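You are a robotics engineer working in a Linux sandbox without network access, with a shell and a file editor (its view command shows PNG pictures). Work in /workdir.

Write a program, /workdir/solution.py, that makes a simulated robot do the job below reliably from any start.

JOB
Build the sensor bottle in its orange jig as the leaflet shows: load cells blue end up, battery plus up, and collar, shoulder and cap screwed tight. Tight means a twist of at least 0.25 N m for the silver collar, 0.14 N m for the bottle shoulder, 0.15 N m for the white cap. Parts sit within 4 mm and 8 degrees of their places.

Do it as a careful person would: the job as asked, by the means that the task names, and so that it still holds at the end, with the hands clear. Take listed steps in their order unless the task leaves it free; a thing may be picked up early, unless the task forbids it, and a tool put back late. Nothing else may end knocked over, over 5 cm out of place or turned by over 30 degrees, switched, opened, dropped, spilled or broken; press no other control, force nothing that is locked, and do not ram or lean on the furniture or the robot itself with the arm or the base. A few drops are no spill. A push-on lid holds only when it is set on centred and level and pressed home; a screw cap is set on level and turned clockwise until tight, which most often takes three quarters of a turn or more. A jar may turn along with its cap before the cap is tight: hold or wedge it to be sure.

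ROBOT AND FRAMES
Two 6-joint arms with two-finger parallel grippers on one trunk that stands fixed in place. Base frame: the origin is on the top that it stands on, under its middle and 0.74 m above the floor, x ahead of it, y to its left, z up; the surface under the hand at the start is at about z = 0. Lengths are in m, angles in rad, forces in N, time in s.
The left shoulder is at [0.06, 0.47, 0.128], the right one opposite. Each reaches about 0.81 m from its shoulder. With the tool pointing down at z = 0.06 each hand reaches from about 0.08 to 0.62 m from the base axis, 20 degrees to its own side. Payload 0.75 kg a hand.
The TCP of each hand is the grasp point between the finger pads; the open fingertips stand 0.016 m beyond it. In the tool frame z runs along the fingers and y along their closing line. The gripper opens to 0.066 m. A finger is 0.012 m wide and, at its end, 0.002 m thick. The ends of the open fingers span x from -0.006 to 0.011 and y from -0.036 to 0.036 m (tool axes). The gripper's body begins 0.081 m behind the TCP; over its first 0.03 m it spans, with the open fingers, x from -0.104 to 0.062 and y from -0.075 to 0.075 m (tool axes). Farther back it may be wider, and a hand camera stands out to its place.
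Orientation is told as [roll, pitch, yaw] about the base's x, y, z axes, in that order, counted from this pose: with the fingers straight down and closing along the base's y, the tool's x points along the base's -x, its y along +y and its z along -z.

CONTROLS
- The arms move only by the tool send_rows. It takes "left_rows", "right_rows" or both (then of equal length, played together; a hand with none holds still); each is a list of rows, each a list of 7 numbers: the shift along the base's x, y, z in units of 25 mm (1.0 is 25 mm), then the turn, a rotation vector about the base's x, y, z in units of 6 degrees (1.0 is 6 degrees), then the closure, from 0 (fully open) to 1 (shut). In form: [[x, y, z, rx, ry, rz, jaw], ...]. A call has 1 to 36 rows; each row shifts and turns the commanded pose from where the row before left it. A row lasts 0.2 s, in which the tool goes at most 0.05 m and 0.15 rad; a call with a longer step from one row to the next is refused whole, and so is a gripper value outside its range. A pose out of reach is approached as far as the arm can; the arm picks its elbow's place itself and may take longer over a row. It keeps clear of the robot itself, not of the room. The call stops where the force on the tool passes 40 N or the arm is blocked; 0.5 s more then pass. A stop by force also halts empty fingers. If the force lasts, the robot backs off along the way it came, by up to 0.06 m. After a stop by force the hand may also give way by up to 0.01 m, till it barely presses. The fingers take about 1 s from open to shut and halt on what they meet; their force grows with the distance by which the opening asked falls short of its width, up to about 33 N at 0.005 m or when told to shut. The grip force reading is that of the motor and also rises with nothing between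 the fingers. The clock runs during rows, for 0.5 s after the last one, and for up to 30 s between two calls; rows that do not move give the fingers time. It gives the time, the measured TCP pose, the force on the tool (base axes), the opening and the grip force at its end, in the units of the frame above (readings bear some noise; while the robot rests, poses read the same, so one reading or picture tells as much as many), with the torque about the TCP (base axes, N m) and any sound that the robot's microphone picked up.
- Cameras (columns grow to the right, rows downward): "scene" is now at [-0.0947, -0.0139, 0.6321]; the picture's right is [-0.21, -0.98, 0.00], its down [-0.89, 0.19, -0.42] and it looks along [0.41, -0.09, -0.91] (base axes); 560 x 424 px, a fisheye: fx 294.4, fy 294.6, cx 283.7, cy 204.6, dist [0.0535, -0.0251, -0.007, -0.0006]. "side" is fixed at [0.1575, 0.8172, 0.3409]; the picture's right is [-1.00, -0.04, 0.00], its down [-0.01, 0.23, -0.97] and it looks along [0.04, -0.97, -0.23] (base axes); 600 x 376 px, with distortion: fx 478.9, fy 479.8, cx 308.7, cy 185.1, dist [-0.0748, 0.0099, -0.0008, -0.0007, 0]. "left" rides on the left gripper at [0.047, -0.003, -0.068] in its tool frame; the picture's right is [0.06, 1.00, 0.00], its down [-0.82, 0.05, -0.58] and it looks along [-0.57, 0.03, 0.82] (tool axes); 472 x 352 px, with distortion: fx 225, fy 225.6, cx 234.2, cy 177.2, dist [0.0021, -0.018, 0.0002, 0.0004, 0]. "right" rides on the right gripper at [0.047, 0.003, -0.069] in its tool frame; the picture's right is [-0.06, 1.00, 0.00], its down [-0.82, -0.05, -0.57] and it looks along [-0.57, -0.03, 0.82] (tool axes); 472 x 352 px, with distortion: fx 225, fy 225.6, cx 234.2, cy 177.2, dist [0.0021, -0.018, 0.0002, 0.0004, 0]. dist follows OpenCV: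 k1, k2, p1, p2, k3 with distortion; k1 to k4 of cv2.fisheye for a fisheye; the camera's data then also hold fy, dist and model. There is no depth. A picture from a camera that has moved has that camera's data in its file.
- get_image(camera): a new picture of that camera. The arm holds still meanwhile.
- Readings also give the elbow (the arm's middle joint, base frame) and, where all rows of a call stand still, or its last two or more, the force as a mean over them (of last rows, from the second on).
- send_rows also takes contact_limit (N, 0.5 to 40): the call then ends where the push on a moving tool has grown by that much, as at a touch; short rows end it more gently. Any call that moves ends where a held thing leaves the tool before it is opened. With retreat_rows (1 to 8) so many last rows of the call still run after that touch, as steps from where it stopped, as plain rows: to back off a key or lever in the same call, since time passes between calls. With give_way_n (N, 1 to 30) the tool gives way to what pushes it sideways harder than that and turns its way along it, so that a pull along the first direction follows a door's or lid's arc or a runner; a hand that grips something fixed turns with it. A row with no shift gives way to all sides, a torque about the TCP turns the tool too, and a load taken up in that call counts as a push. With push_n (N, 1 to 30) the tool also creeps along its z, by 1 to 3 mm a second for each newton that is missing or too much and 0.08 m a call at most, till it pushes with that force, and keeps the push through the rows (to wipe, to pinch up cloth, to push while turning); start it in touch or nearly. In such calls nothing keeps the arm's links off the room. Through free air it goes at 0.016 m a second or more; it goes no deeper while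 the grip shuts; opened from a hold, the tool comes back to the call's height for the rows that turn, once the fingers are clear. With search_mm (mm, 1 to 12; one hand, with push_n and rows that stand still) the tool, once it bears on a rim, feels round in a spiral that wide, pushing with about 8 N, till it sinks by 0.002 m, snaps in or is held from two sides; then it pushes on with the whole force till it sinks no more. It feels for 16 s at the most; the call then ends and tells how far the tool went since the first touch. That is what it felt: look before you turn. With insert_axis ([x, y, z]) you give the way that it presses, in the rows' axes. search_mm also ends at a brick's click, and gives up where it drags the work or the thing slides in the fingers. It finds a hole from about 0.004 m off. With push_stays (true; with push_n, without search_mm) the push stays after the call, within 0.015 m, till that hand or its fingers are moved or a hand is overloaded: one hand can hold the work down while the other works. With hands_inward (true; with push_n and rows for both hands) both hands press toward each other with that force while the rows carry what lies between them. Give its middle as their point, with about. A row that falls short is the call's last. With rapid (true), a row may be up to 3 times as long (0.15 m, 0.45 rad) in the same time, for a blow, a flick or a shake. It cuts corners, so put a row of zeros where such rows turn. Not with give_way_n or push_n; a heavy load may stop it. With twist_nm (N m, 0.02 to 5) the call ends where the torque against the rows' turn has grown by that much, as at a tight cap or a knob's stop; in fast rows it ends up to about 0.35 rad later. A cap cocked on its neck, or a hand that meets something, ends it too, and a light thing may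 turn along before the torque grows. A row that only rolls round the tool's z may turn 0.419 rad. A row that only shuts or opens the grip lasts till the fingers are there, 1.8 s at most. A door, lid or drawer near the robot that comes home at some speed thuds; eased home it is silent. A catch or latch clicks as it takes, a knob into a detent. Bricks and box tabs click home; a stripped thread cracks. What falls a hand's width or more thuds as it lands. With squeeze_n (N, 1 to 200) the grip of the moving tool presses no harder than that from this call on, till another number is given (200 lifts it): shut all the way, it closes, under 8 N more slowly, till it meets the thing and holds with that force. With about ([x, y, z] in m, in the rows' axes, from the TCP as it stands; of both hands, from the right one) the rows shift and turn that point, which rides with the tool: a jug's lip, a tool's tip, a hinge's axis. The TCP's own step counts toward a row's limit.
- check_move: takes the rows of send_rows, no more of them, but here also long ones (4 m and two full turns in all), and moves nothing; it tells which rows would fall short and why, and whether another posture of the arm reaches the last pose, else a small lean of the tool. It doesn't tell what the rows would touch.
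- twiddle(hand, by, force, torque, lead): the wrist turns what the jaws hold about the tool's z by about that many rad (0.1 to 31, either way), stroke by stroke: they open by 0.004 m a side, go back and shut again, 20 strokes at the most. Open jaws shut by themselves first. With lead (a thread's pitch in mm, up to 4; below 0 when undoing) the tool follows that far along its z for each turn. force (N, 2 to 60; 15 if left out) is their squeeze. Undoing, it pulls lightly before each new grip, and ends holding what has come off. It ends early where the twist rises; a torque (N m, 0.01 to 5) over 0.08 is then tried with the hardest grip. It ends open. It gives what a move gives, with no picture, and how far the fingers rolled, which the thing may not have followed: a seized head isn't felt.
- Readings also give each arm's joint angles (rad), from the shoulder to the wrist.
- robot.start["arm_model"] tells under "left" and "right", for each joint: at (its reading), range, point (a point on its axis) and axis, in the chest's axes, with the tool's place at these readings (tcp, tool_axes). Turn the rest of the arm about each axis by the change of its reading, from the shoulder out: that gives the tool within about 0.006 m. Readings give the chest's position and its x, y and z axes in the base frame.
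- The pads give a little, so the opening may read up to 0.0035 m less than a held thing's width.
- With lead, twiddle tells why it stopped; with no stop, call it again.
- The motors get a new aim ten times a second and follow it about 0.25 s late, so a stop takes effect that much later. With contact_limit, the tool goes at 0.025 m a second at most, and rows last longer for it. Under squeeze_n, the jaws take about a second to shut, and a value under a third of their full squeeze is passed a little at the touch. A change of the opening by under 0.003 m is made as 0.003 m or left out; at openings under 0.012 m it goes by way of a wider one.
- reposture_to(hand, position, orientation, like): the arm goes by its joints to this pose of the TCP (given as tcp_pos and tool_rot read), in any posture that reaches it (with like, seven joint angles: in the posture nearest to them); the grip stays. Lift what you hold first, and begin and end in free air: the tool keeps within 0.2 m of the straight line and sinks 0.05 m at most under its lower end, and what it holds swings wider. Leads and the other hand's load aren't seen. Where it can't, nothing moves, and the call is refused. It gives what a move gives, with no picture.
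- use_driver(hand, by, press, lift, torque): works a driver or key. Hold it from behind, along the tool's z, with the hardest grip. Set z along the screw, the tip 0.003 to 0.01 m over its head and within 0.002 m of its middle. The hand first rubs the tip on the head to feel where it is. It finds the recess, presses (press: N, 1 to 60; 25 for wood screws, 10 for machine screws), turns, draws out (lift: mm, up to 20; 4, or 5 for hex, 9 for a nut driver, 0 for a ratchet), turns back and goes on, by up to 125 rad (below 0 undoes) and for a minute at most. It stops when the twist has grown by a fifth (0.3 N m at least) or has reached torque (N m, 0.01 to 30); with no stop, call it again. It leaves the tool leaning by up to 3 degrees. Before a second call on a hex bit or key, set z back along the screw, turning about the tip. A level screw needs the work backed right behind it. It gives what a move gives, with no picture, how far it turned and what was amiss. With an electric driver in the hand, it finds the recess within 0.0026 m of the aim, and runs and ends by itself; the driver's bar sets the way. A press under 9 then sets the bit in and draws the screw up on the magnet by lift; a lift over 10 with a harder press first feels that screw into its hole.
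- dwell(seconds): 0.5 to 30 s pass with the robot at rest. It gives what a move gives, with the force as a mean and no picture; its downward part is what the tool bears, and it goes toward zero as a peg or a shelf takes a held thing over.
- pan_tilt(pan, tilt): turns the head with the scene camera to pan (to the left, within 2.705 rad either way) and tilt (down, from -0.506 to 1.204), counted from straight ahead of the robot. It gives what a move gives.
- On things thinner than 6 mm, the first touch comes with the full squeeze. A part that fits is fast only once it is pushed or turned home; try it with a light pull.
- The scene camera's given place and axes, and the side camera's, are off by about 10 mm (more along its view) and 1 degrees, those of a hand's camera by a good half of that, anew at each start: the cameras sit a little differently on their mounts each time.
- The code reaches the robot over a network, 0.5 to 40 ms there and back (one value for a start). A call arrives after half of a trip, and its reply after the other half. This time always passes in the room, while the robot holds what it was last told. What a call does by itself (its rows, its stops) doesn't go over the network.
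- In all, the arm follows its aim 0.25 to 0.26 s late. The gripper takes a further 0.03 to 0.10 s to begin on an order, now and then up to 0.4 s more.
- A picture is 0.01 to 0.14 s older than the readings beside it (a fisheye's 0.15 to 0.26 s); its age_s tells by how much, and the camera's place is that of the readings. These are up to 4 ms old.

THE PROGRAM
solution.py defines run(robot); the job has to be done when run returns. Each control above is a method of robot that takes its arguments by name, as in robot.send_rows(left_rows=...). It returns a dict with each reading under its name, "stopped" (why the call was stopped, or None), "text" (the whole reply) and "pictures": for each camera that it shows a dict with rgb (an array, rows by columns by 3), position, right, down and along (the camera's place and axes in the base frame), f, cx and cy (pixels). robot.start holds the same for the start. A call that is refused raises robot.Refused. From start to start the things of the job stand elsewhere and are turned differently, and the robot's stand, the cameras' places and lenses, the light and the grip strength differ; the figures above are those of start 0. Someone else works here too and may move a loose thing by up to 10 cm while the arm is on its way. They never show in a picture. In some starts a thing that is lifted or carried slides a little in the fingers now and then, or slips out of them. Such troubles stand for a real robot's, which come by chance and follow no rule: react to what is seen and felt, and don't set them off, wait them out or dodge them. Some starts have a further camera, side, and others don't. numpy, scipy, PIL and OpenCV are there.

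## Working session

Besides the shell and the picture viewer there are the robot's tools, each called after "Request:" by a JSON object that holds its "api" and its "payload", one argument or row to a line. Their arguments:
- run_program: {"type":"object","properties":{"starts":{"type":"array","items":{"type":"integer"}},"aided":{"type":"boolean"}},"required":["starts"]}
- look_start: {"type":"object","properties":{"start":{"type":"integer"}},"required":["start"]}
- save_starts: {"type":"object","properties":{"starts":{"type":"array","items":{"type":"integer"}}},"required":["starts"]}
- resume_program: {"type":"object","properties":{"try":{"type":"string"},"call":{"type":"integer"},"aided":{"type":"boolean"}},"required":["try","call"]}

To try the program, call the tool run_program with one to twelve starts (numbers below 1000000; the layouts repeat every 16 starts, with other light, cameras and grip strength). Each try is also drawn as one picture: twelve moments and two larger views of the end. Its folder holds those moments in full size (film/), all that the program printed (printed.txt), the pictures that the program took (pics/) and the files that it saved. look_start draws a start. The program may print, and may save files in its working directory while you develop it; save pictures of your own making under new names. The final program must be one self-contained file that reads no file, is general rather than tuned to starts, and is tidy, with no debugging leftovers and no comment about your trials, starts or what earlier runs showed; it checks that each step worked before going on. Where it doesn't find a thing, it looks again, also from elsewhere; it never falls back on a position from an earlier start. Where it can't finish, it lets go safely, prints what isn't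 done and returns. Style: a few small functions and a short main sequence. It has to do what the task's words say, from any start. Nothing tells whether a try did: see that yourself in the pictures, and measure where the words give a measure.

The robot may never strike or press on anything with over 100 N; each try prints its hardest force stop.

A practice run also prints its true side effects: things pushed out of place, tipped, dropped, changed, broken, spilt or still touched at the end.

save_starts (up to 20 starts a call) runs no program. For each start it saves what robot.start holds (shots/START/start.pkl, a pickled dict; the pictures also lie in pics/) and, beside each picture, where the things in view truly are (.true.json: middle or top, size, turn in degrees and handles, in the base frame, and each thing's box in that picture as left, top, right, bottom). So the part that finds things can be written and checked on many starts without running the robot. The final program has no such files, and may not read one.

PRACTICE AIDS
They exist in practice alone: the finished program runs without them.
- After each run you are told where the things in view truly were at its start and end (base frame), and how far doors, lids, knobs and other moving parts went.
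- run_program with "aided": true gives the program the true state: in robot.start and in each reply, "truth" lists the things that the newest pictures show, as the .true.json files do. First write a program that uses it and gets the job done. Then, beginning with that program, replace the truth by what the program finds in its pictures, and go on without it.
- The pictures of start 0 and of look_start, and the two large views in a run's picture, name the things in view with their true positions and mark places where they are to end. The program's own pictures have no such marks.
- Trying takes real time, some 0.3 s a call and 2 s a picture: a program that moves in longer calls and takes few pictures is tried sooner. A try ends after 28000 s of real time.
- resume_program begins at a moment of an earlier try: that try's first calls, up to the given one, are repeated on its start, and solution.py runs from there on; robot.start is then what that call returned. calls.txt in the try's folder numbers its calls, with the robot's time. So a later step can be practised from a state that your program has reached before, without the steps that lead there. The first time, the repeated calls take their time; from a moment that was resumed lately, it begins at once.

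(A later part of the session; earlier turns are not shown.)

```bash
cd /workdir/dev; cat i_bench.py j_steps.py
```

```text
# ---------------------------------------------------------------- the bench

class Bench:
    """The arms and everything that is known to be on the table."""

    def __init__(self, robot):
        self.robot, self.slots, self.sockets = robot, {}, {kind: [] for kind in SOCKETS}
        self.arms = [Arm(robot, side) for side in ("left", "right")]
        self.things = [Thing("foot", pose(arm.chain.shoulder * [1, 1, 0])) for arm in self.arms]
        self.things.append(Thing("mast", pose()))

    def other(self, arm):
        return self.arms[arm is self.arms[0]]

    def all(self, kind):
        return [thing for thing in self.things if thing.kind == kind]

    def one(self, kind):
        return self.all(kind)[0]

    def add(self, kind, T):
        """Notes a thing that has been found, and what it holds."""
        thing = Thing(kind, T, Place(T))
        self.things += [thing] + [Thing("frame", T)] * (kind == "jig")
        for part in CONTENTS.get(kind, []):
            for socket in SOCKETS[part]:
                place = Place(T @ socket, 0.019 if part == "weight" else 0.013, thing, drop=0.003)
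                self.sockets[part].append(place)
                self.things.append(Thing(part, place.T @ pose(turn=Y * 3 * DEG * (part == "pad")), place))
        return thing

    def free(self, places):
        return [place for place in places if all(thing.place is not place for thing in self.things)]

    def travel(self, arm, q):
        arm.follow(Space(self, arm).route(q))

    def parked(self, arm):
        return norm(arm.q - PARKED) < 0.1

    def park(self, arm):
        if not self.parked(arm):
            self.travel(arm, PARKED)

    def see(self, arm, view, doubts, reach):
        """Fits the given things, whose poses have these covariances, to a picture from this arm."""
        to_camera, bodies = inv(view.T), {}
        turn = both(to_camera[:3, :3])
        for thing in self.things:
            if thing in doubts:
                bodies[thing] = Body(thing.mesh, to_camera @ thing.T, turn @ doubts[thing] @ turn.T)
            elif thing.kind not in FURNITURE and any(norm((thing.T - other.T)[:2, 3]) < 0.16 for other in doubts):
                bodies[thing] = Body(thing.mesh, to_camera @ thing.T)
        fit(view, [*bodies.values(), arm.fingers], reach)
        return bodies


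PARKED = np.array([0.0, -0.35, 1.75, 0, 1.7, 0])
FURNITURE = ("foot", "mast", "leaflet", "scope", "bin")
LOOSE = ("shoulder", "board", "battery", "ring", "collar", "cap")


def viewpoints(bench, arm, target, count):
    """Postures, as unlike each other as can be, from which the hand's camera sees this point."""
    space, found = Space(bench, arm), []
    for yaw in range(0, 360, 20):
        for tilt, distance in ((0, 0.24), (20, 0.25), (40, 0.28), (55, 0.32)):
            R = pose(turn=Z * yaw * DEG) @ pose(turn=-Y * tilt * DEG) @ pose(turn=TOOL_DOWN)
            sight = arm.told_mount[:3, 3] + distance * unit(np.array([-0.3, 0, 1]))
            q = arm.calibration.joints(pose(target) @ R @ pose(-sight), 2)
            if strain(q) is not None and strain(q) < 1 and space.room(q, arm.OPEN) > 0.029:
                found.append((q, tilt))
    if not found:
        return []
    chosen = [min(found, key=lambda entry: strain(entry[0]) + entry[1] / 100)[0]]
    while len(chosen) < min(count, len(found)):
        chosen.append(max(found, key=lambda entry: min(norm(entry[0] - q) for q in chosen) - entry[1] / 100)[0])
    return chosen


def overview(bench, pan):
    """A picture from the head.  The arms' feet in it tell where the camera truly is."""
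    bench.robot.pan_tilt(pan=pan, tilt=1.2)
    bench.robot.dwell(seconds=0.5)
    view = View(bench.robot.get_image(camera="scene")["pictures"]["scene"])
    feet = Mesh([face for foot in bench.all("foot") for face in placed(FOOT, pose(foot.T[:3, 3] / MM))])
    A = lever_arm(inv(view.T)[:3, 3])
    body = best_fit(view, feet, [inv(view.T)], A @ spread(8, 0.8) @ A.T, 15)
    note("overview", view, [body], gap(view.T, inv(body.T)))
    if body.match > 0.5:
        view.T = inv(body.T)
    return view


def look_round(bench, middles=()):
    """Pictures of the table: from the head, and then from the hands round about these points."""
    for arm in bench.arms:
        bench.park(arm)
    for pan in (-0.3, 0.2, -0.8):
        yield overview(bench, pan)
    for arm in bench.arms:
        yield arm.look()
    for middle, arm in product(middles, bench.arms):
        for q in viewpoints(bench, arm, middle, 3):
            bench.travel(arm, q)
            yield arm.look()
        bench.park(arm)


def survey(bench):
    """Finds the jig, the holders with their parts, the furniture and as many loose parts as show."""
    for view in look_round(bench):
        for kind in LOOKS:
            T = None if bench.all(kind) else search(view, bench.things, kind)
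            if T is not None:
                bench.add(kind, T)
        missing = [kind for kind in ("leaflet", "jig", "rack", "stand") if not bench.all(kind)]
        if not missing:
            return
    raise Setback(f"the {missing[0]} is nowhere to be seen")


def find(bench, kind, part=None):
    """Looks for a part on the table till it is seen, and notes where the other loose parts are now."""
    middles = [thing.T[:3, 3] * [1, 1, 0] for thing in [part, bench.one("jig"), bench.one("stand")] if thing]
    others = [thing for thing in bench.things
              if thing is not part and thing.kind in LOOSE and thing.place and not thing.place.holder]
    for view in look_round(bench, middles):
        for other in others if view.fisheye else []:
            T = search(view, [thing for thing in bench.things if thing not in (part, other)], other.kind)
            if T is not None:
                other.T, other.place = T, Place(T)
        T = search(view, [thing for thing in bench.things if thing is not part], kind)
        if T is not None:
            part = part or bench.add(kind, T)
            part.T, part.place = T, Place(T)
            return part
    raise Setback(f"the {kind} is nowhere to be seen")


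def find_mount(arm, views):
    """Where the camera sits on the hand, from the open fingers: they are what stays dark in all these pictures."""
    told, shadow = inv(arm.told_mount), copy(views[0])
    brightest = np.max([view.rgb.max(2) for view in views], axis=0)
    shadow.rgb = np.dstack([np.interp(brightest, [85, 120], [32, 130])] * 3).astype(np.float32)
    guesses = [pose(Z * depth * MM) @ told for depth in range(-20, 21, 4)]
    body = best_fit(shadow, arm.fingers.mesh, guesses, spread(5, 0.6), 50)
    note("fingers", shadow, [body], arm.side, gap(told, body.T))
    if body.match < 0.8:
        raise Setback(f"the {arm.side} camera does not show the fingers")
    return inv(body.T)


def calibrate(bench, arm):
    """Finds where the camera sits on the hand, and the arm's errors, from pictures of the jig."""
    jig, landmark, shots = bench.one("jig"), Mesh(SHAPES["jig"] + SHAPES["frame"]), []
    for q in viewpoints(bench, arm, jig.T[:3, 3] + Z * 0.04, 5):
        bench.travel(arm, q)
        shots.append((arm.q, arm.look()))
    bench.park(arm)
    arm.calibration = Calibration(arm.chain, find_mount(arm, [view for _, view in shots]))
    for q, view in shots:
        expected = inv(arm.calibration.camera(q)[0]) @ jig.T
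        body = best_fit(view, landmark, [pose(Z * depth) @ expected for depth in (-0.015, 0, 0.015)],
                        spread(10, 4), 40, [arm.fingers])
        note("calibrate", view, [body], arm.side, gap(expected, body.T))
        if body.match > 0.6:
            camera = jig.T @ inv(body.T)
            A = both(camera[:3, :3]) @ lever_arm(-body.T[:3, 3])
            arm.calibration.learn(q, camera, 4 * A @ body.doubt @ A.T)
    if len(arm.calibration.sightings) < 3:
        raise Setback(f"the {arm.side} camera does not show the jig")


# ---------------------------------------------------------------- taking and putting

STANDING = spread([6, 6, 1], [0.5, 0.5, 0.5])
ROLLING = spread([6, 6, 1], [1, 1, 8])
IN_SOCKET = spread([4, 4, 1], [5, 5, 6])
SEATED = spread([2, 2, 0.7], [0.4, 0.4, 1])
PECKS = [0.35 * MM * np.sqrt(i) * np.array([np.cos(2.4 * i), np.sin(2.4 * i), 0]) for i in range(10)]


def in_fingers(arm, scale=1.0):
    """How a held part may lie otherwise than thought: it slides and swivels between the pads."""
    A = lever_arm(arm.tool[:3, :3] @ (arm.held.in_hand[:3, 3] - [0, 0, 0.01]))
    return A @ spread([1.5, 0.8, 1.5], [1.5, 3, 2], arm.tool[:3, :3]) @ A.T * scale ** 2


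def spot(bench, arm, part, doubt, reach, needed=0.45):
    """Finds the part near where it is thought to be.  If it does not fit there, tries round about."""
    view, thought, best = arm.look(), part.T, None
    rng = np.random.default_rng(0)
    for step in [np.zeros(6), *rng.multivariate_normal(np.zeros(6), doubt * (reach / 12) ** 2, reach)]:
        part.T = moved(thought, step)
        body = bench.see(arm, view, {part: doubt}, reach)[part]
        best = max(best or body, body, key=lambda body: body.match * body.count)
        if best.match > 0.8:
            break
    part.T = view.T @ best.T
    body = bench.see(arm, view, {part: doubt}, 4)[part]
    note("spot", view, [body, arm.fingers], part.kind, gap(thought, view.T @ body.T))
    part.T = view.T @ body.T if body.match > needed else thought
    return body.match > needed


def pinch(arm, part, grasp):
    """Comes down on the part and shuts the fingers on it."""
    arm.lower(part.T @ grasp, within=0.8)
    note("lowered", None, None, gap(arm.tool, part.T @ grasp))
    part.in_hand = inv(arm.tool) @ part.T
    arm.grip(0)
    arm.held = part
    note("gripped", None, None, arm.width)
    feel_hold(arm)


def holds(arm):
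    return arm.held is not None and -3.5 < arm.width - arm.held.grip.width < 2.5


def feel_hold(arm):
    if not holds(arm):
        raise Setback(f"the fingers do not hold the {arm.held.kind}")


def back_out(arm, place):
    """Lifts the hand from a place and takes it out by the gate."""
    start = arm.tool
    for T in (place.hover, place.gate) if place.holder else (place.gate,):
        arm.go(pose(T[:3, 3] - place.T[:3, 3]) @ start, 4)


def lookout(bench, arm, tool):
    """A posture a little behind this pose of the tool, as far as there is room."""
    space = Space(bench, arm)
    for back in (0.04, 0.02):
        q = arm.calibration.joints(tool @ pose(-Z * back))
        if strain(q) is not None and space.room(q, arm.width) > 8 * MM:
            return q
    return arm.joints(tool)


def take(bench, arm, part, grasp):
    place = part.place
    doubt = IN_SOCKET if place.holder else STANDING if part.T[2, 2] > 0.5 else ROLLING
    bench.park(bench.other(arm))
    arm.grip(part.grip.gape)
    bench.travel(arm, lookout(bench, arm, place.gate @ grasp))
    if not spot(bench, arm, part, doubt, 20):
        raise Setback(f"the {part.kind} is not where it was")
    arm.go(raised(part.T, 0.018) @ grasp, 2)
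    spot(bench, arm, part, doubt, 6)
    pinch(arm, part, grasp)
    part.place = None
    back_out(arm, place)
    feel_hold(arm)


def line_up(bench, arm, place, scale=0.5):
    """Looks at the held part and its holder together.  Returns the pose that the part is to take."""
    part, holder, view = arm.held, place.holder, arm.look()
    feel_hold(arm)
    doubts = {holder: SEATED} if holder else {}
    bodies = bench.see(arm, view, {**doubts, part: in_fingers(arm, scale)}, 4 + round(4 * scale))
    note("line_up", view, [*bodies.values(), arm.fingers], *[x for t, b in bodies.items() if b.cov is not None for x in (t.kind, gap(view.T @ b.prior, view.T @ b.T))])
    slid = bodies[part].match < 0.5 and spot(bench, arm, part, in_fingers(arm, 2), 20, 0.7)
    part.in_hand = inv(arm.tool) @ (part.T if slid else view.T @ bodies[part].T)
    return view.T @ bodies[holder].T @ inv(holder.T) @ place.T if holder else place.T


def put(bench, arm, place):
    """Sets the held part into its place.  Where it meets the rim, it is tried again a little aside."""
    part = arm.held
    bench.travel(arm, arm.joints(place.gate @ inv(part.in_hand)))
    line_up(bench, arm, place, 1)
    for offset in [*PECKS, None]:
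        arm.go(raised(place.hover, 0.003) @ inv(part.in_hand), 2)
        if offset is None:
            raise Setback(f"the {part.kind} does not go into its place")
        seat = line_up(bench, arm, place)
        goal, foot = seat @ pose(offset) @ inv(part.in_hand), part.in_hand[:3, 3]
        arm.lower(raised(goal, place.depth + MM), foot)
        note("mouth", None, None, gap(seat, arm.tool @ part.in_hand))
        floor = place.drop or -4 * MM
        height = floor + arm.lower(raised(goal, floor), foot, 1.5)
        note("PECK", None, None, part.kind, "height %.1f" % (height / MM), gap(seat, arm.tool @ part.in_hand), arm.reply[arm.side + "_force"])
        if height < place.drop + 3 * MM:
            seen = gap(line_up(bench, arm, place), arm.tool @ part.in_hand)
            note("BOTTOM", None, None, seen)
            if seen[2] < place.drop + 4 * MM:
                return


def let_go(arm, place):
    part, arm.held = arm.held, None
    arm.go(raised(arm.tool, 0.0005), 0.4)
    arm.grip(part.grip.gape)
    back_out(arm, place)


def near(A, B):
    miss = gap(A, B)
    return norm(miss[:3]) < 5 * MM and norm(miss[3:5]) < 10 * DEG


def check_seat(bench, arm, part, T):
    """Looks whether the part has this pose."""
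    part.T = T
    seated = spot(bench, arm, part, IN_SOCKET, 6) and near(T, part.T)
    note("PLACED", None, None, part.kind, gap(T, part.T), truth(part.kind, T[:3, 3] + Z * 0.03), truth("frame"))
    part.T = T
    if not seated:
        raise Setback(f"the {part.kind} is not seen in its place")


def deliver(bench, arm, place, grasp):
    """Puts the held part into this place, which the hand is to meet with this grasp."""
    part = arm.held
    part.in_hand, part.grasp = part.in_hand @ part.grasp @ inv(grasp), grasp
    part.last_places = [place, part.last_places[-1]]
    put(bench, arm, place)
    let_go(arm, place)
    part.T = place.T
    if place.holder:
        check_seat(bench, arm, part, place.T)
    part.place = place


def carry(bench, part, leg):
    part.grip, part.grasp, part.last_places = leg.grip, leg.take, [part.place]
    take(bench, leg.arm, part, leg.take)
    deliver(bench, leg.arm, leg.place, leg.put)


# ---------------------------------------------------------------- screwing

def turn_stroke(arm, needed):
    """Turns the held part clockwise as far as the wrist goes.  Returns whether it has become tight.

    The median of all its twist readings is the friction of wrist and thread.
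    """
    part, extra = arm.held, [0, 0]
    while arm.spin * (arm.q[5] + arm.lead[5]) < 2.75:
        before = arm.q[5]
        arm.roll(3 * DEG if len(extra) < 4 or extra[-1] > 0.05 else 10 * DEG)
        feel_hold(arm)
        part.turns += arm.spin * (arm.q[5] - before) / (2 * np.pi)
        part.twists.append(arm.twist)
        extra.append(arm.twist - np.median([0.12] * 5 + part.twists))
        if min(extra[-2:]) > needed + 0.07 or extra[-1] > needed + 0.2:
            return True
    return False


def tighten(bench, part):
    """Screws the part down stroke by stroke, each with a fresh and centred grip."""
    place, part.grip, tight = part.place, GRIPS[part.kind][0], False
    eases = {space.arm: best_grasp(space, place, part.grip) for space in Planner(bench, part).spaces}
    arm = min(eases, key=lambda arm: eases[arm][0] + 0.3 * bench.parked(arm))
    bench.park(bench.other(arm))
    arm.grip(part.grip.gape)
    while not tight:
        if part.turns > place.turns + 3:
            raise Setback(f"the {part.kind} does not get tight")
        q = arm.joints(raised(part.T, 0.02) @ part.grip.grasps[0])
        bench.travel(arm, np.r_[q[:5], -2.7 * arm.spin])
        spot(bench, arm, part, SEATED, 6)
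        part.T = pose(part.T[:3, 3])
        pinch(arm, part, pose(turn=Z * angle_about(Z, Y, arm.tool[:3, 1])) @ part.grip.grasps[0])
        n = len(part.twists)  # dev
        tight = turn_stroke(arm, place.twist)
        note("stroke", None, None, part.kind, np.round(np.array(part.twists[n:]) * 100).astype(int), part.T[:3, 3] / MM, arm.tool[:3, 3] / MM)
        let_go(arm, Place(part.T, 0))
        part.T = raised(place.T, -place.sink * min(part.turns / place.turns, 1))
    note("TIGHT", None, None, part.kind, "turns", part.turns, truth(part.kind), truth("frame"))
    if part.turns < 0.7 * place.turns:
        raise Setback(f"the {part.kind} jams on its thread")


# ---------------------------------------------------------------- setbacks

def set_aside(bench, arm, places):
    """Puts the held part into the one of these places that is easiest to reach."""
    eases = {place: best_grasp(Space(bench, arm), place, arm.held.grip) for place in places}
    place = min(eases, key=lambda place: eases[place][0])
    if eases[place][1] is None:
        raise Setback(f"there is no place to put the {arm.held.kind} down")
    deliver(bench, arm, place, eases[place][1])


def free_hand(bench, arm, places):
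    """Lifts the hand, puts down what it carries, and parks it."""
    part = arm.held
    if part and (part.place or not holds(arm)):
        arm.held = None
        arm.grip(max(part.grip.gape, arm.width + 5))
    if not bench.parked(arm):
        with suppress(Setback):
            arm.go(raised(arm.tool, 0.025), 4)
        if arm.held:
            set_aside(bench, arm, places(bench, part))
        bench.park(arm)


def look_in(bench, part, place):
    """Looks from several sides whether the part is in or on this place."""
    part.T = place.T
    for arm in bench.arms:
        for q in viewpoints(bench, arm, place.hover[:3, 3], 2):
            bench.travel(arm, q)
            if spot(bench, arm, part, IN_SOCKET, 10, 0.6):
                part.place = place if near(place.T, part.T) else Place(part.T, place.depth, place.holder)
                part.T = part.place.T
                return True
        bench.park(arm)
    return False


def recover(bench, part):
    """Frees the hands after a setback, and finds out where the part is now."""
    for arm in bench.arms:
        part.mishaps += [(arm, part.grip)] * (not bench.parked(arm))
        free_hand(bench, arm, stopovers)
    if part.turns or any(look_in(bench, part, place) for place in part.last_places if place.holder):
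        return
    if part.kind not in LOOKS:
        raise Setback(f"the {part.kind} is lost")
    find(bench, part.kind, part)


def install(bench, part, target):
    """Brings the part to its place and fastens it, by as many legs and tries as it takes."""
    setback = None
    for _ in range(8):
        try:
            if setback:
                recover(bench, part)
                setback = None
            if part.place is not target:
                carry(bench, part, Planner(bench, part).first_leg(target))
            if part.place is target:
                return tighten(bench, part) if target.twist else None
        except Setback as error:
            note("SETBACK", None, None, error, truth(part.kind, part.T[:3, 3]))
            setback = error
    raise setback or Setback(f"the {part.kind} does not get to its place")
```

```bash
cd /workdir/dev; cat k_main.py h_find.py d_calib.py z_debug.py; cat sum.sh
```

```text
# ---------------------------------------------------------------- the job

def frame_slots(frame):
    """The places for the weight, the load cells and the pads."""
    floor = raised(frame.T, 0.0265)
    slots = {"weight": [Place(floor, 0.0995, frame, drop=0.006)]}
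    for kind, radius in (("cell", CELL_RADIUS), ("pad", PAD_RADIUS)):
        slots[kind] = [Place(floor @ turn @ pose(X * radius * MM), 0.0155, frame, (floor @ turn)[:3, 0] * 0.03, 0.005)
                       for turn in QUARTERS]
    return slots


STACK = [
    ("collar", 0.1225, 0.016, "frame", dict(thread=(0.25, 3, 0.005))),
    ("board", 0.1416, 0.005, "collar", {}),
    ("battery", 0.1434, 0.011, "board", {}),
    ("shoulder", 0.1295, 0.0375, "collar", dict(thread=(0.14, 2, 0.006), way_out=Z * 0.004)),
    ("ring", 0.1817, 0.021, "shoulder", {}),
    ("cap", 0.1967, 0.006, "shoulder", dict(thread=(0.15, 2, 0.006))),
]


def build(bench, to_do):
    """Does the leaflet's steps in their order, and strikes each off the list."""
    frame = bench.one("frame")
    bench.slots = bench.slots or frame_slots(frame)
    for kind in bench.slots:
        while bench.free(bench.slots[kind]):
            install(bench, *next_pair(bench, kind))
            checkpoint(bench, kind)  # dev
        to_do.remove(kind)
    for kind, height, depth, holder, extras in STACK:
        if bench.all(kind) and bench.one(kind).place.holder: to_do.remove(kind); continue  # dev
        part = find(bench, kind, *bench.all(kind))
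        install(bench, part, Place(raised(frame.T, height), depth, bench.one(holder), **extras))
        to_do.remove(kind)
        checkpoint(bench, kind)  # dev


def run(robot):
    robot = Spy(robot)  # dev
    bench, to_do = Bench(robot), ["weight", "cell", "pad", *(step[0] for step in STACK)]
    try:
        for arm in bench.arms:
            arm.follow([np.r_[arm.q[0], PARKED[1:]], PARKED])
        survey(bench)
        for arm in bench.arms:
            calibrate(bench, arm)
        checkpoint(bench, "calibrated")  # dev
        build(bench, to_do)
    except Setback as setback:
        log("GAVE UP", setback)  # dev
        print(f"Stopped, as {setback}.  Not done: {', '.join(to_do)}.")
    for arm in bench.arms:
        with suppress(Setback):
            free_hand(bench, arm, table_places)


# ---------------------------------------------------------------- searching a picture

PITCH = 5 * MM
PLAN = np.mgrid[-0.2:0.76:PITCH, -0.76:0.76:PITCH, 0:1][..., 0].transpose(1, 2, 0)


def likeness(view, stuff):
    """How much each pixel looks like this material.  Bare metal shows only by its edges."""
    light, hue = view.tint[..., 0] - TINTS[STUFF["table"], 0], view.tint[..., 1:]
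    grey, wanted = norm(hue) < 0.08, TINTS[STUFF[stuff], 1:]
    if stuff == "table":
        return np.clip(2 - np.abs(light + 0.02) / 0.04, 0, 1) * grey
    if stuff == "white":
        return np.clip(light / 0.04, 0, 4) * grey
    if stuff == "black":
        return np.clip(-2 - light / 0.05, 0, 1) * grey
    if stuff == "metal":
        edges = np.abs(light - cv2.GaussianBlur(light, (0, 0), 2)) / 0.01
        return np.clip(edges - 0.3, 0, 1) * cv2.erode(np.float32(grey & (light > -0.17)), np.ones((5, 5)))
    return np.clip(3 * hue @ wanted / (wanted @ wanted) - 0.7, 0, 1) * np.maximum(unit(hue) @ unit(wanted), 0) ** 12


def uncovered(view, things):
    """Which pixels show none of these things."""
    free = np.ones(view.rgb.shape[:2], np.float32)
    for thing in things:
        points = apply(inv(view.T), thing.cloud)
        pixels = view.project(points[points[:, 2] > 0.3 * norm(points)])
        if len(pixels):
            cv2.fillConvexPoly(free, cv2.convexHull(pixels.round().astype(np.int32)), 0)
    return cv2.erode(free, np.ones((3, 3)))


def candidates(view, known, faces, stuffs, rests, furniture=False):
    """Scores and poses, best first, at which these materials of a shape stand out from the table.

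    The shape may lie anywhere in any of the given rests.  The known things hide what is behind them.
    """
    @cache
    def layer(stuff, level):
        """The likeness of the points at this level over the table, less that of their surroundings."""
        pixels = np.float32(view.project(apply(inv(view.T), PLAN + Z * level * 2 * PITCH)))
        like, seen = (cv2.remap(image, pixels, None, cv2.INTER_LINEAR) for image in (likes[stuff], free))
        around = cv2.blur(like, window) / (cv2.blur(seen, window) + 1e-3)
        return around if stuff == "table" else np.clip(like - seen * around, -1, 1)

    def score(stuff, rest):
        cells = np.round(apply(rest, marks[stuff]) / PITCH / [1, 1, 2]).astype(int)
        return np.maximum(sum(np.roll(layer(stuff, level), (-x, -y), (0, 1)) for x, y, level in cells), 0) / len(cells)

    free = uncovered(view, known)
    likes = {stuff: np.float32(likeness(view, stuff) * free) for stuff in [*stuffs, "table"]}
    marks = {stuff: Mesh([face for face in faces if face[1] == stuff]).samples(300 // len(stuffs)) for stuff in stuffs}
    window = (int(np.ptp(np.concatenate([*marks.values()]), axis=0).max() / PITCH) + 14,) * 2
    scores = np.array([np.prod([score(stuff, rest) for stuff in stuffs], 0) ** (1 / len(stuffs)) for rest in rests])
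    scores *= PLAN[..., 0] > 0.2 if furniture else np.clip(2 * layer("table", 0) - 0.4, 0, 1)
    peaks = np.argwhere((scores == maximum_filter(scores, (1, 9, 9))) & (scores > max(0.08, 0.7 * scores.max())))
    ranked = sorted(map(tuple, peaks), key=scores.__getitem__)[:-20:-1]
    return [(scores[rest, x, y], pose(PLAN[x, y]) @ rests[rest]) for rest, x, y in ranked]


def turns(first, last, step, rest=pose()):
    return [pose(turn=Z * yaw * DEG) @ rest for yaw in range(first, last, step)]


SOCKETS = {
    "weight": [pose(Z * 6 * MM)],
    "cell": [pose(np.array([-30, y, 6]) * MM) for y in RACK_ROWS],
    "pad": [pose(np.array([28.3, y, 6]) * MM, Z * np.pi) for y in RACK_ROWS],
}
LOOKS = {
    "leaflet": (["white"], turns(-40, 41, 4), True),
    "jig": (["orange", "green"], turns(-45, 45, 9)),
    "rack": (["blue", "black", "white"], turns(0, 360, 6)),
    "stand": (["brass", "white"], turns(-45, 45, 15)),
    "scope": (["black"], turns(-20, 21, 5), True),
    "bin": (["blue"], [pose()], True),
    "shoulder": (["green"], [pose()] + turns(0, 360, 20, LYING)),
    "board": (["purple"], [pose()]),
    "battery": (["yellow"], [pose()]),
    "ring": (["teal"], [pose()]),
    "collar": (["metal"], [pose()]),
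    "cap": (["white"], [pose()]),
}
CONTENTS = {"rack": ["cell", "pad"], "stand": ["weight"]}


def whole(kind):
    """The faces of a thing and of what it holds at the start."""
    faces = SHAPES[kind] + SHAPES["frame"] * (kind == "jig")
    return faces + [face for part in CONTENTS.get(kind, []) for T in SOCKETS[part]
                    for face in placed(SHAPES[part], pose(T[:3, 3] / MM, T[:3, :3]))]


def search(view, known, kind):
    """The pose at which the picture shows this kind of thing on the table, or None."""
    faces, to_camera, best, found = whole(kind), inv(view.T), 0.7, None
    mesh, doubt = Mesh(faces), spread([8, 8, 0.1], [0.1, 0.1, 8], to_camera[:3, :3])
    for score, T in candidates(view, known, faces, *LOOKS[kind]):
        near = [Body(thing.mesh, to_camera @ thing.T) for thing in known if norm((thing.T - T)[:2, 3]) < 0.25]
        body = best_fit(view, mesh, [to_camera @ T], doubt, 6, near)
        worth = np.sqrt(score * body.count) * body.match
        if worth > best and body.match > 0.35:
            best, found = worth, view.T @ body.T
            chosen = body  # dev
    note("search", *((view, [chosen]) if found is not None else (None, None)), kind, best, None if found is None else found[:3, 3] / MM)
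    return found


# ---------------------------------------------------------------- where a hand truly is

class Calibration:
    """Learns one arm's errors from the camera poses that pictures of fixed things give.

    The errors: joint zeros (6), joint gains (6), sag under gravity (6), the arm's footing (6)
    and the camera's mount (6).
    """

    SPREAD = np.r_[[0.04] * 6, [0.008] * 6, [0.03] * 6, 0.015, 0.015, 0.003, 0.003, 0.003, 0.02,
                   [0.001] * 3, [0.008] * 3]

    def __init__(self, chain, mount):
        self.chain, self.first_mount = chain, mount
        self.errors, self.cov, self.sightings = np.zeros(30), np.diag(self.SPREAD ** 2), []

    @property
    def mount(self):
        return moved(self.first_mount, self.errors[24:])

    @property
    def footing(self):
        return moved(pose(self.chain.shoulder), self.errors[18:24]) @ pose(-self.chain.shoulder)

    def drivers(self, q):
        """What the gain and the sag of each joint are multiplied with."""
        return q - [1.0, 0.3, 1.2, 0, 1.5, 0], self.chain.levers(q) + [0, 0.4, 0.25, 0, 0, 0]

    def tool(self, q):
        """The tool's true pose at these joint readings."""
        zeros, gains, sags = self.errors[:18].reshape(3, 6)
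        swing, load = self.drivers(q)
        return self.footing @ self.chain.forward(q + zeros + gains * swing + sags * load)

    def joints(self, goal, rounds=3):
        """The joint readings at which the tool truly has this pose, or None."""
        back, zeros = inv(self.footing), self.errors[:6]
        q = self.chain.inverse(back @ goal, lambda q: back @ self.tool(q - zeros), rounds)
        return None if q is None else q - zeros

    def camera(self, q):
        """The camera's pose, and how it depends on the errors."""
        tool = self.tool(q)
        camera = tool @ self.mount
        swing, load = self.drivers(q)
        J = self.chain.jacobian(q + self.errors[:6], camera[:3, 3])
        return camera, np.c_[J, J * swing, J * load, lever_arm(camera[:3, 3] - self.chain.shoulder),
                             both(tool[:3, :3])]

    def learn(self, q, camera, cov):
        self.sightings.append((q, camera, np.linalg.inv(cov + wobble(camera))))
        for _ in range(3):
            lhs, rhs = np.diag(self.SPREAD ** -2), -self.errors / self.SPREAD ** 2
            for q, camera, weight in self.sightings:
                expected, H = self.camera(q)
                miss = gap(expected, camera)
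                weight = weight / max(1.0, miss @ weight @ miss / 40) if len(self.sightings) > 4 else weight
                lhs, rhs = lhs + H.T @ weight @ H, rhs + H.T @ weight @ miss
            self.cov = np.linalg.inv(lhs)
            self.errors = self.errors + self.cov @ rhs


def both(R):
    """Turns a shift and a rotation vector together."""
    return np.kron(np.eye(2), R)


def lever_arm(offset):
    """Carries a shift and turn over to a point at this offset."""
    A = np.eye(6)
    A[:3, 3:] = np.cross(np.eye(3), offset).T
    return A


def spread(shift, turn, axes=np.eye(3)):
    """A pose's covariance from its likely errors in mm and degrees along the given axes."""
    sigma = np.r_[np.ones(3) * shift * MM, np.ones(3) * turn * DEG]
    return both(axes) @ np.diag(sigma ** 2) @ both(axes).T


def wobble(camera):
    """What no calibration explains: play in the joints and noise in the readings."""
    A = lever_arm(-0.1 * camera[:3, 2])
    return A @ spread(0.35, 0.12) @ A.T


# ================================================================ development hooks
import pickle, time, os
np.set_printoptions(precision=1, suppress=True, linewidth=200)
DBG = dict(calls=0, n=0, t0=time.time(), truth=None)
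LOG = open("log.txt", "w")
def fmt(a):
    if isinstance(a, np.ndarray) and a.shape == (6,): return "[%s mm %s deg]" % (np.round(a[:3] / MM, 1), np.round(a[3:] / DEG, 1))
    if isinstance(a, (float, np.floating)): return "%.2f" % a
    return str(a)
def log(*a):
    LOG.write("%4d " % DBG["calls"] + " ".join(fmt(x) for x in a) + "\n"); LOG.flush()
def overlay(view, bodies, sc=2):
    im = np.clip(255 * (np.clip(view.rgb, 0, 255) / 255) ** 0.8, 0, 255).astype(np.uint8)[..., ::-1]
    im = cv2.resize(im, None, fx=sc, fy=sc, interpolation=cv2.INTER_CUBIC)
    for k, (b, e) in enumerate([x for x in zip(bodies, outline(view, bodies, 4)) if x[1] is not None]):
        for u in view.project(apply(b.T, e[0])) if len(e[0]) else []:
            u = (u + .5) * sc - .5
            cv2.circle(im, (int(round(u[0])), int(round(u[1]))), 1, [(0, 255, 255), (255, 0, 255), (255, 255, 0), (0, 0, 255)][k % 4], -1)
    return im if view.fisheye else im[::-1, ::-1].copy()
def note(tag, view=None, bodies=None, *a):
    if view is not None:
        os.makedirs("ov", exist_ok=True)
        cv2.imwrite("ov/%04d%s.jpg" % (DBG["calls"], a[0] if tag == "search" else ""), overlay(view, bodies))
        a = a + tuple("%.2f/%d" % (b.match, b.count) for b in bodies if b.cov is not None)
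    log(tag, *a)
class Spy:
    def __init__(self, robot):
        self.robot, self.start, self.Refused = robot, robot.start, robot.Refused
        DBG["truth"] = robot.start.get("truth")
    def __getattr__(self, name):
        if name.startswith("__"): raise AttributeError(name)
        f = getattr(self.robot, name)
        def call(**kw):
            r = f(**kw); DBG["calls"] += 1
            if name == "get_image" and r.get("truth"): DBG["truth"] = r["truth"]
            if r.get("stopped"): log("STOPPED", name, r["stopped"])
            for k in r:
                if k not in self.start and k not in ("truth", "taken") and "mean force" not in k and "joints allow" not in k: log("EXTRA", name, k, str(r[k])[:200])
            for line in r.get("text", "").splitlines():
                if any(w in line.lower() for w in ("sound", "heard", "thud", "crack", "click")): log("SOUND", line[:200])
            return r
        return call
def truth(word, near=None):
    T = DBG["truth"] or []
    T = T["things"] if isinstance(T, dict) else T
    L = [t for t in T if word in t["name"]]
    if near is not None: L = sorted(L, key=lambda t: norm(np.array(t["centre"]) - near))[:1]
    return [(t["centre"], t.get("yaw"), t.get("tilt")) for t in L]
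def checkpoint(bench, tag):
    robot = bench.robot
    bench.robot = None
    for a in bench.arms: a.robot = None
    def plain(x):
        if isinstance(x, (Thing, Arm, Calibration, Chain, Bench, Place, Grip)):
            if id(x) not in ids:
                ids[id(x)] = len(objs); objs.append(None)
                objs[ids[id(x)]] = (type(x).__name__, {k: plain(v) for k, v in x.__dict__.items() if k != "mesh"})
            return ("@", ids[id(x)])
        if isinstance(x, list): return [plain(v) for v in x if not isinstance(v, tuple)]
        if isinstance(x, dict): return {k: plain(v) for k, v in x.items()}
        return x
    ids, objs = {}, []
    plain(bench)
    pickle.dump((DBG["calls"], objs), open("state_%d.pkl" % DBG["calls"], "wb"))
    bench.robot = robot
    for a in bench.arms: a.robot = robot
    log("=== checkpoint", tag, "real %.0f s" % (time.time() - DBG["t0"]))
def restore(path, robot):
    DBG["calls"], objs = pickle.load(open(path, "rb"))
    made = [globals()[n].__new__(globals()[n]) for n, _ in objs]
    def live(x):
        if isinstance(x, tuple) and len(x) == 2 and isinstance(x[0], str) and x[0] == "@": return made[x[1]]
        if isinstance(x, list): return [live(v) for v in x]
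        if isinstance(x, dict): return {k: live(v) for k, v in x.items()}
        return x
    for m, (n, d) in zip(made, objs):
        m.__dict__.update({k: live(v) for k, v in d.items()})
        if n == "Thing": m.mesh = mesh_of(m.kind)
        if n in ("Arm", "Bench"): m.robot = robot
    return made[0]
def describe(leg, target):
    arm, grip, take, put, place = leg
    return "%s w%.0f t%d -> %s" % (arm.side, grip.width, grip.tilt, "direct" if place is target else "%s %s" % (np.round(place.T[:2, 3] / MM).astype(int), "up" if place.T[2, 2] > 0.5 else "lying"))
#!/bin/bash
# sum.sh RUN
for d in /workdir/runs/$1_start*; do
echo "== $(basename $d) pecks $(grep -c PECK $d/log.txt)/$(grep -c ' plan ' $d/log.txt) turns $(grep TIGHT $d/log.txt | awk '{printf "%s ", $5}') fingers $(grep ' fingers' $d/log.txt | awk '{printf "%s ", $NF}')"
grep "SETBACK\|STOPPED\|SOUND\|EXTRA\|GAVE" $d/log.txt | cut -c1-160 | head -${2:-8}
awk '/ plan /{if(n>2)print "   pecks",n,p; n=0; p=$1" "$3" "$5" "$7" "$9$10} /PECK/{n++} END{if(n>2)print "   pecks",n,p}' $d/log.txt
done
```

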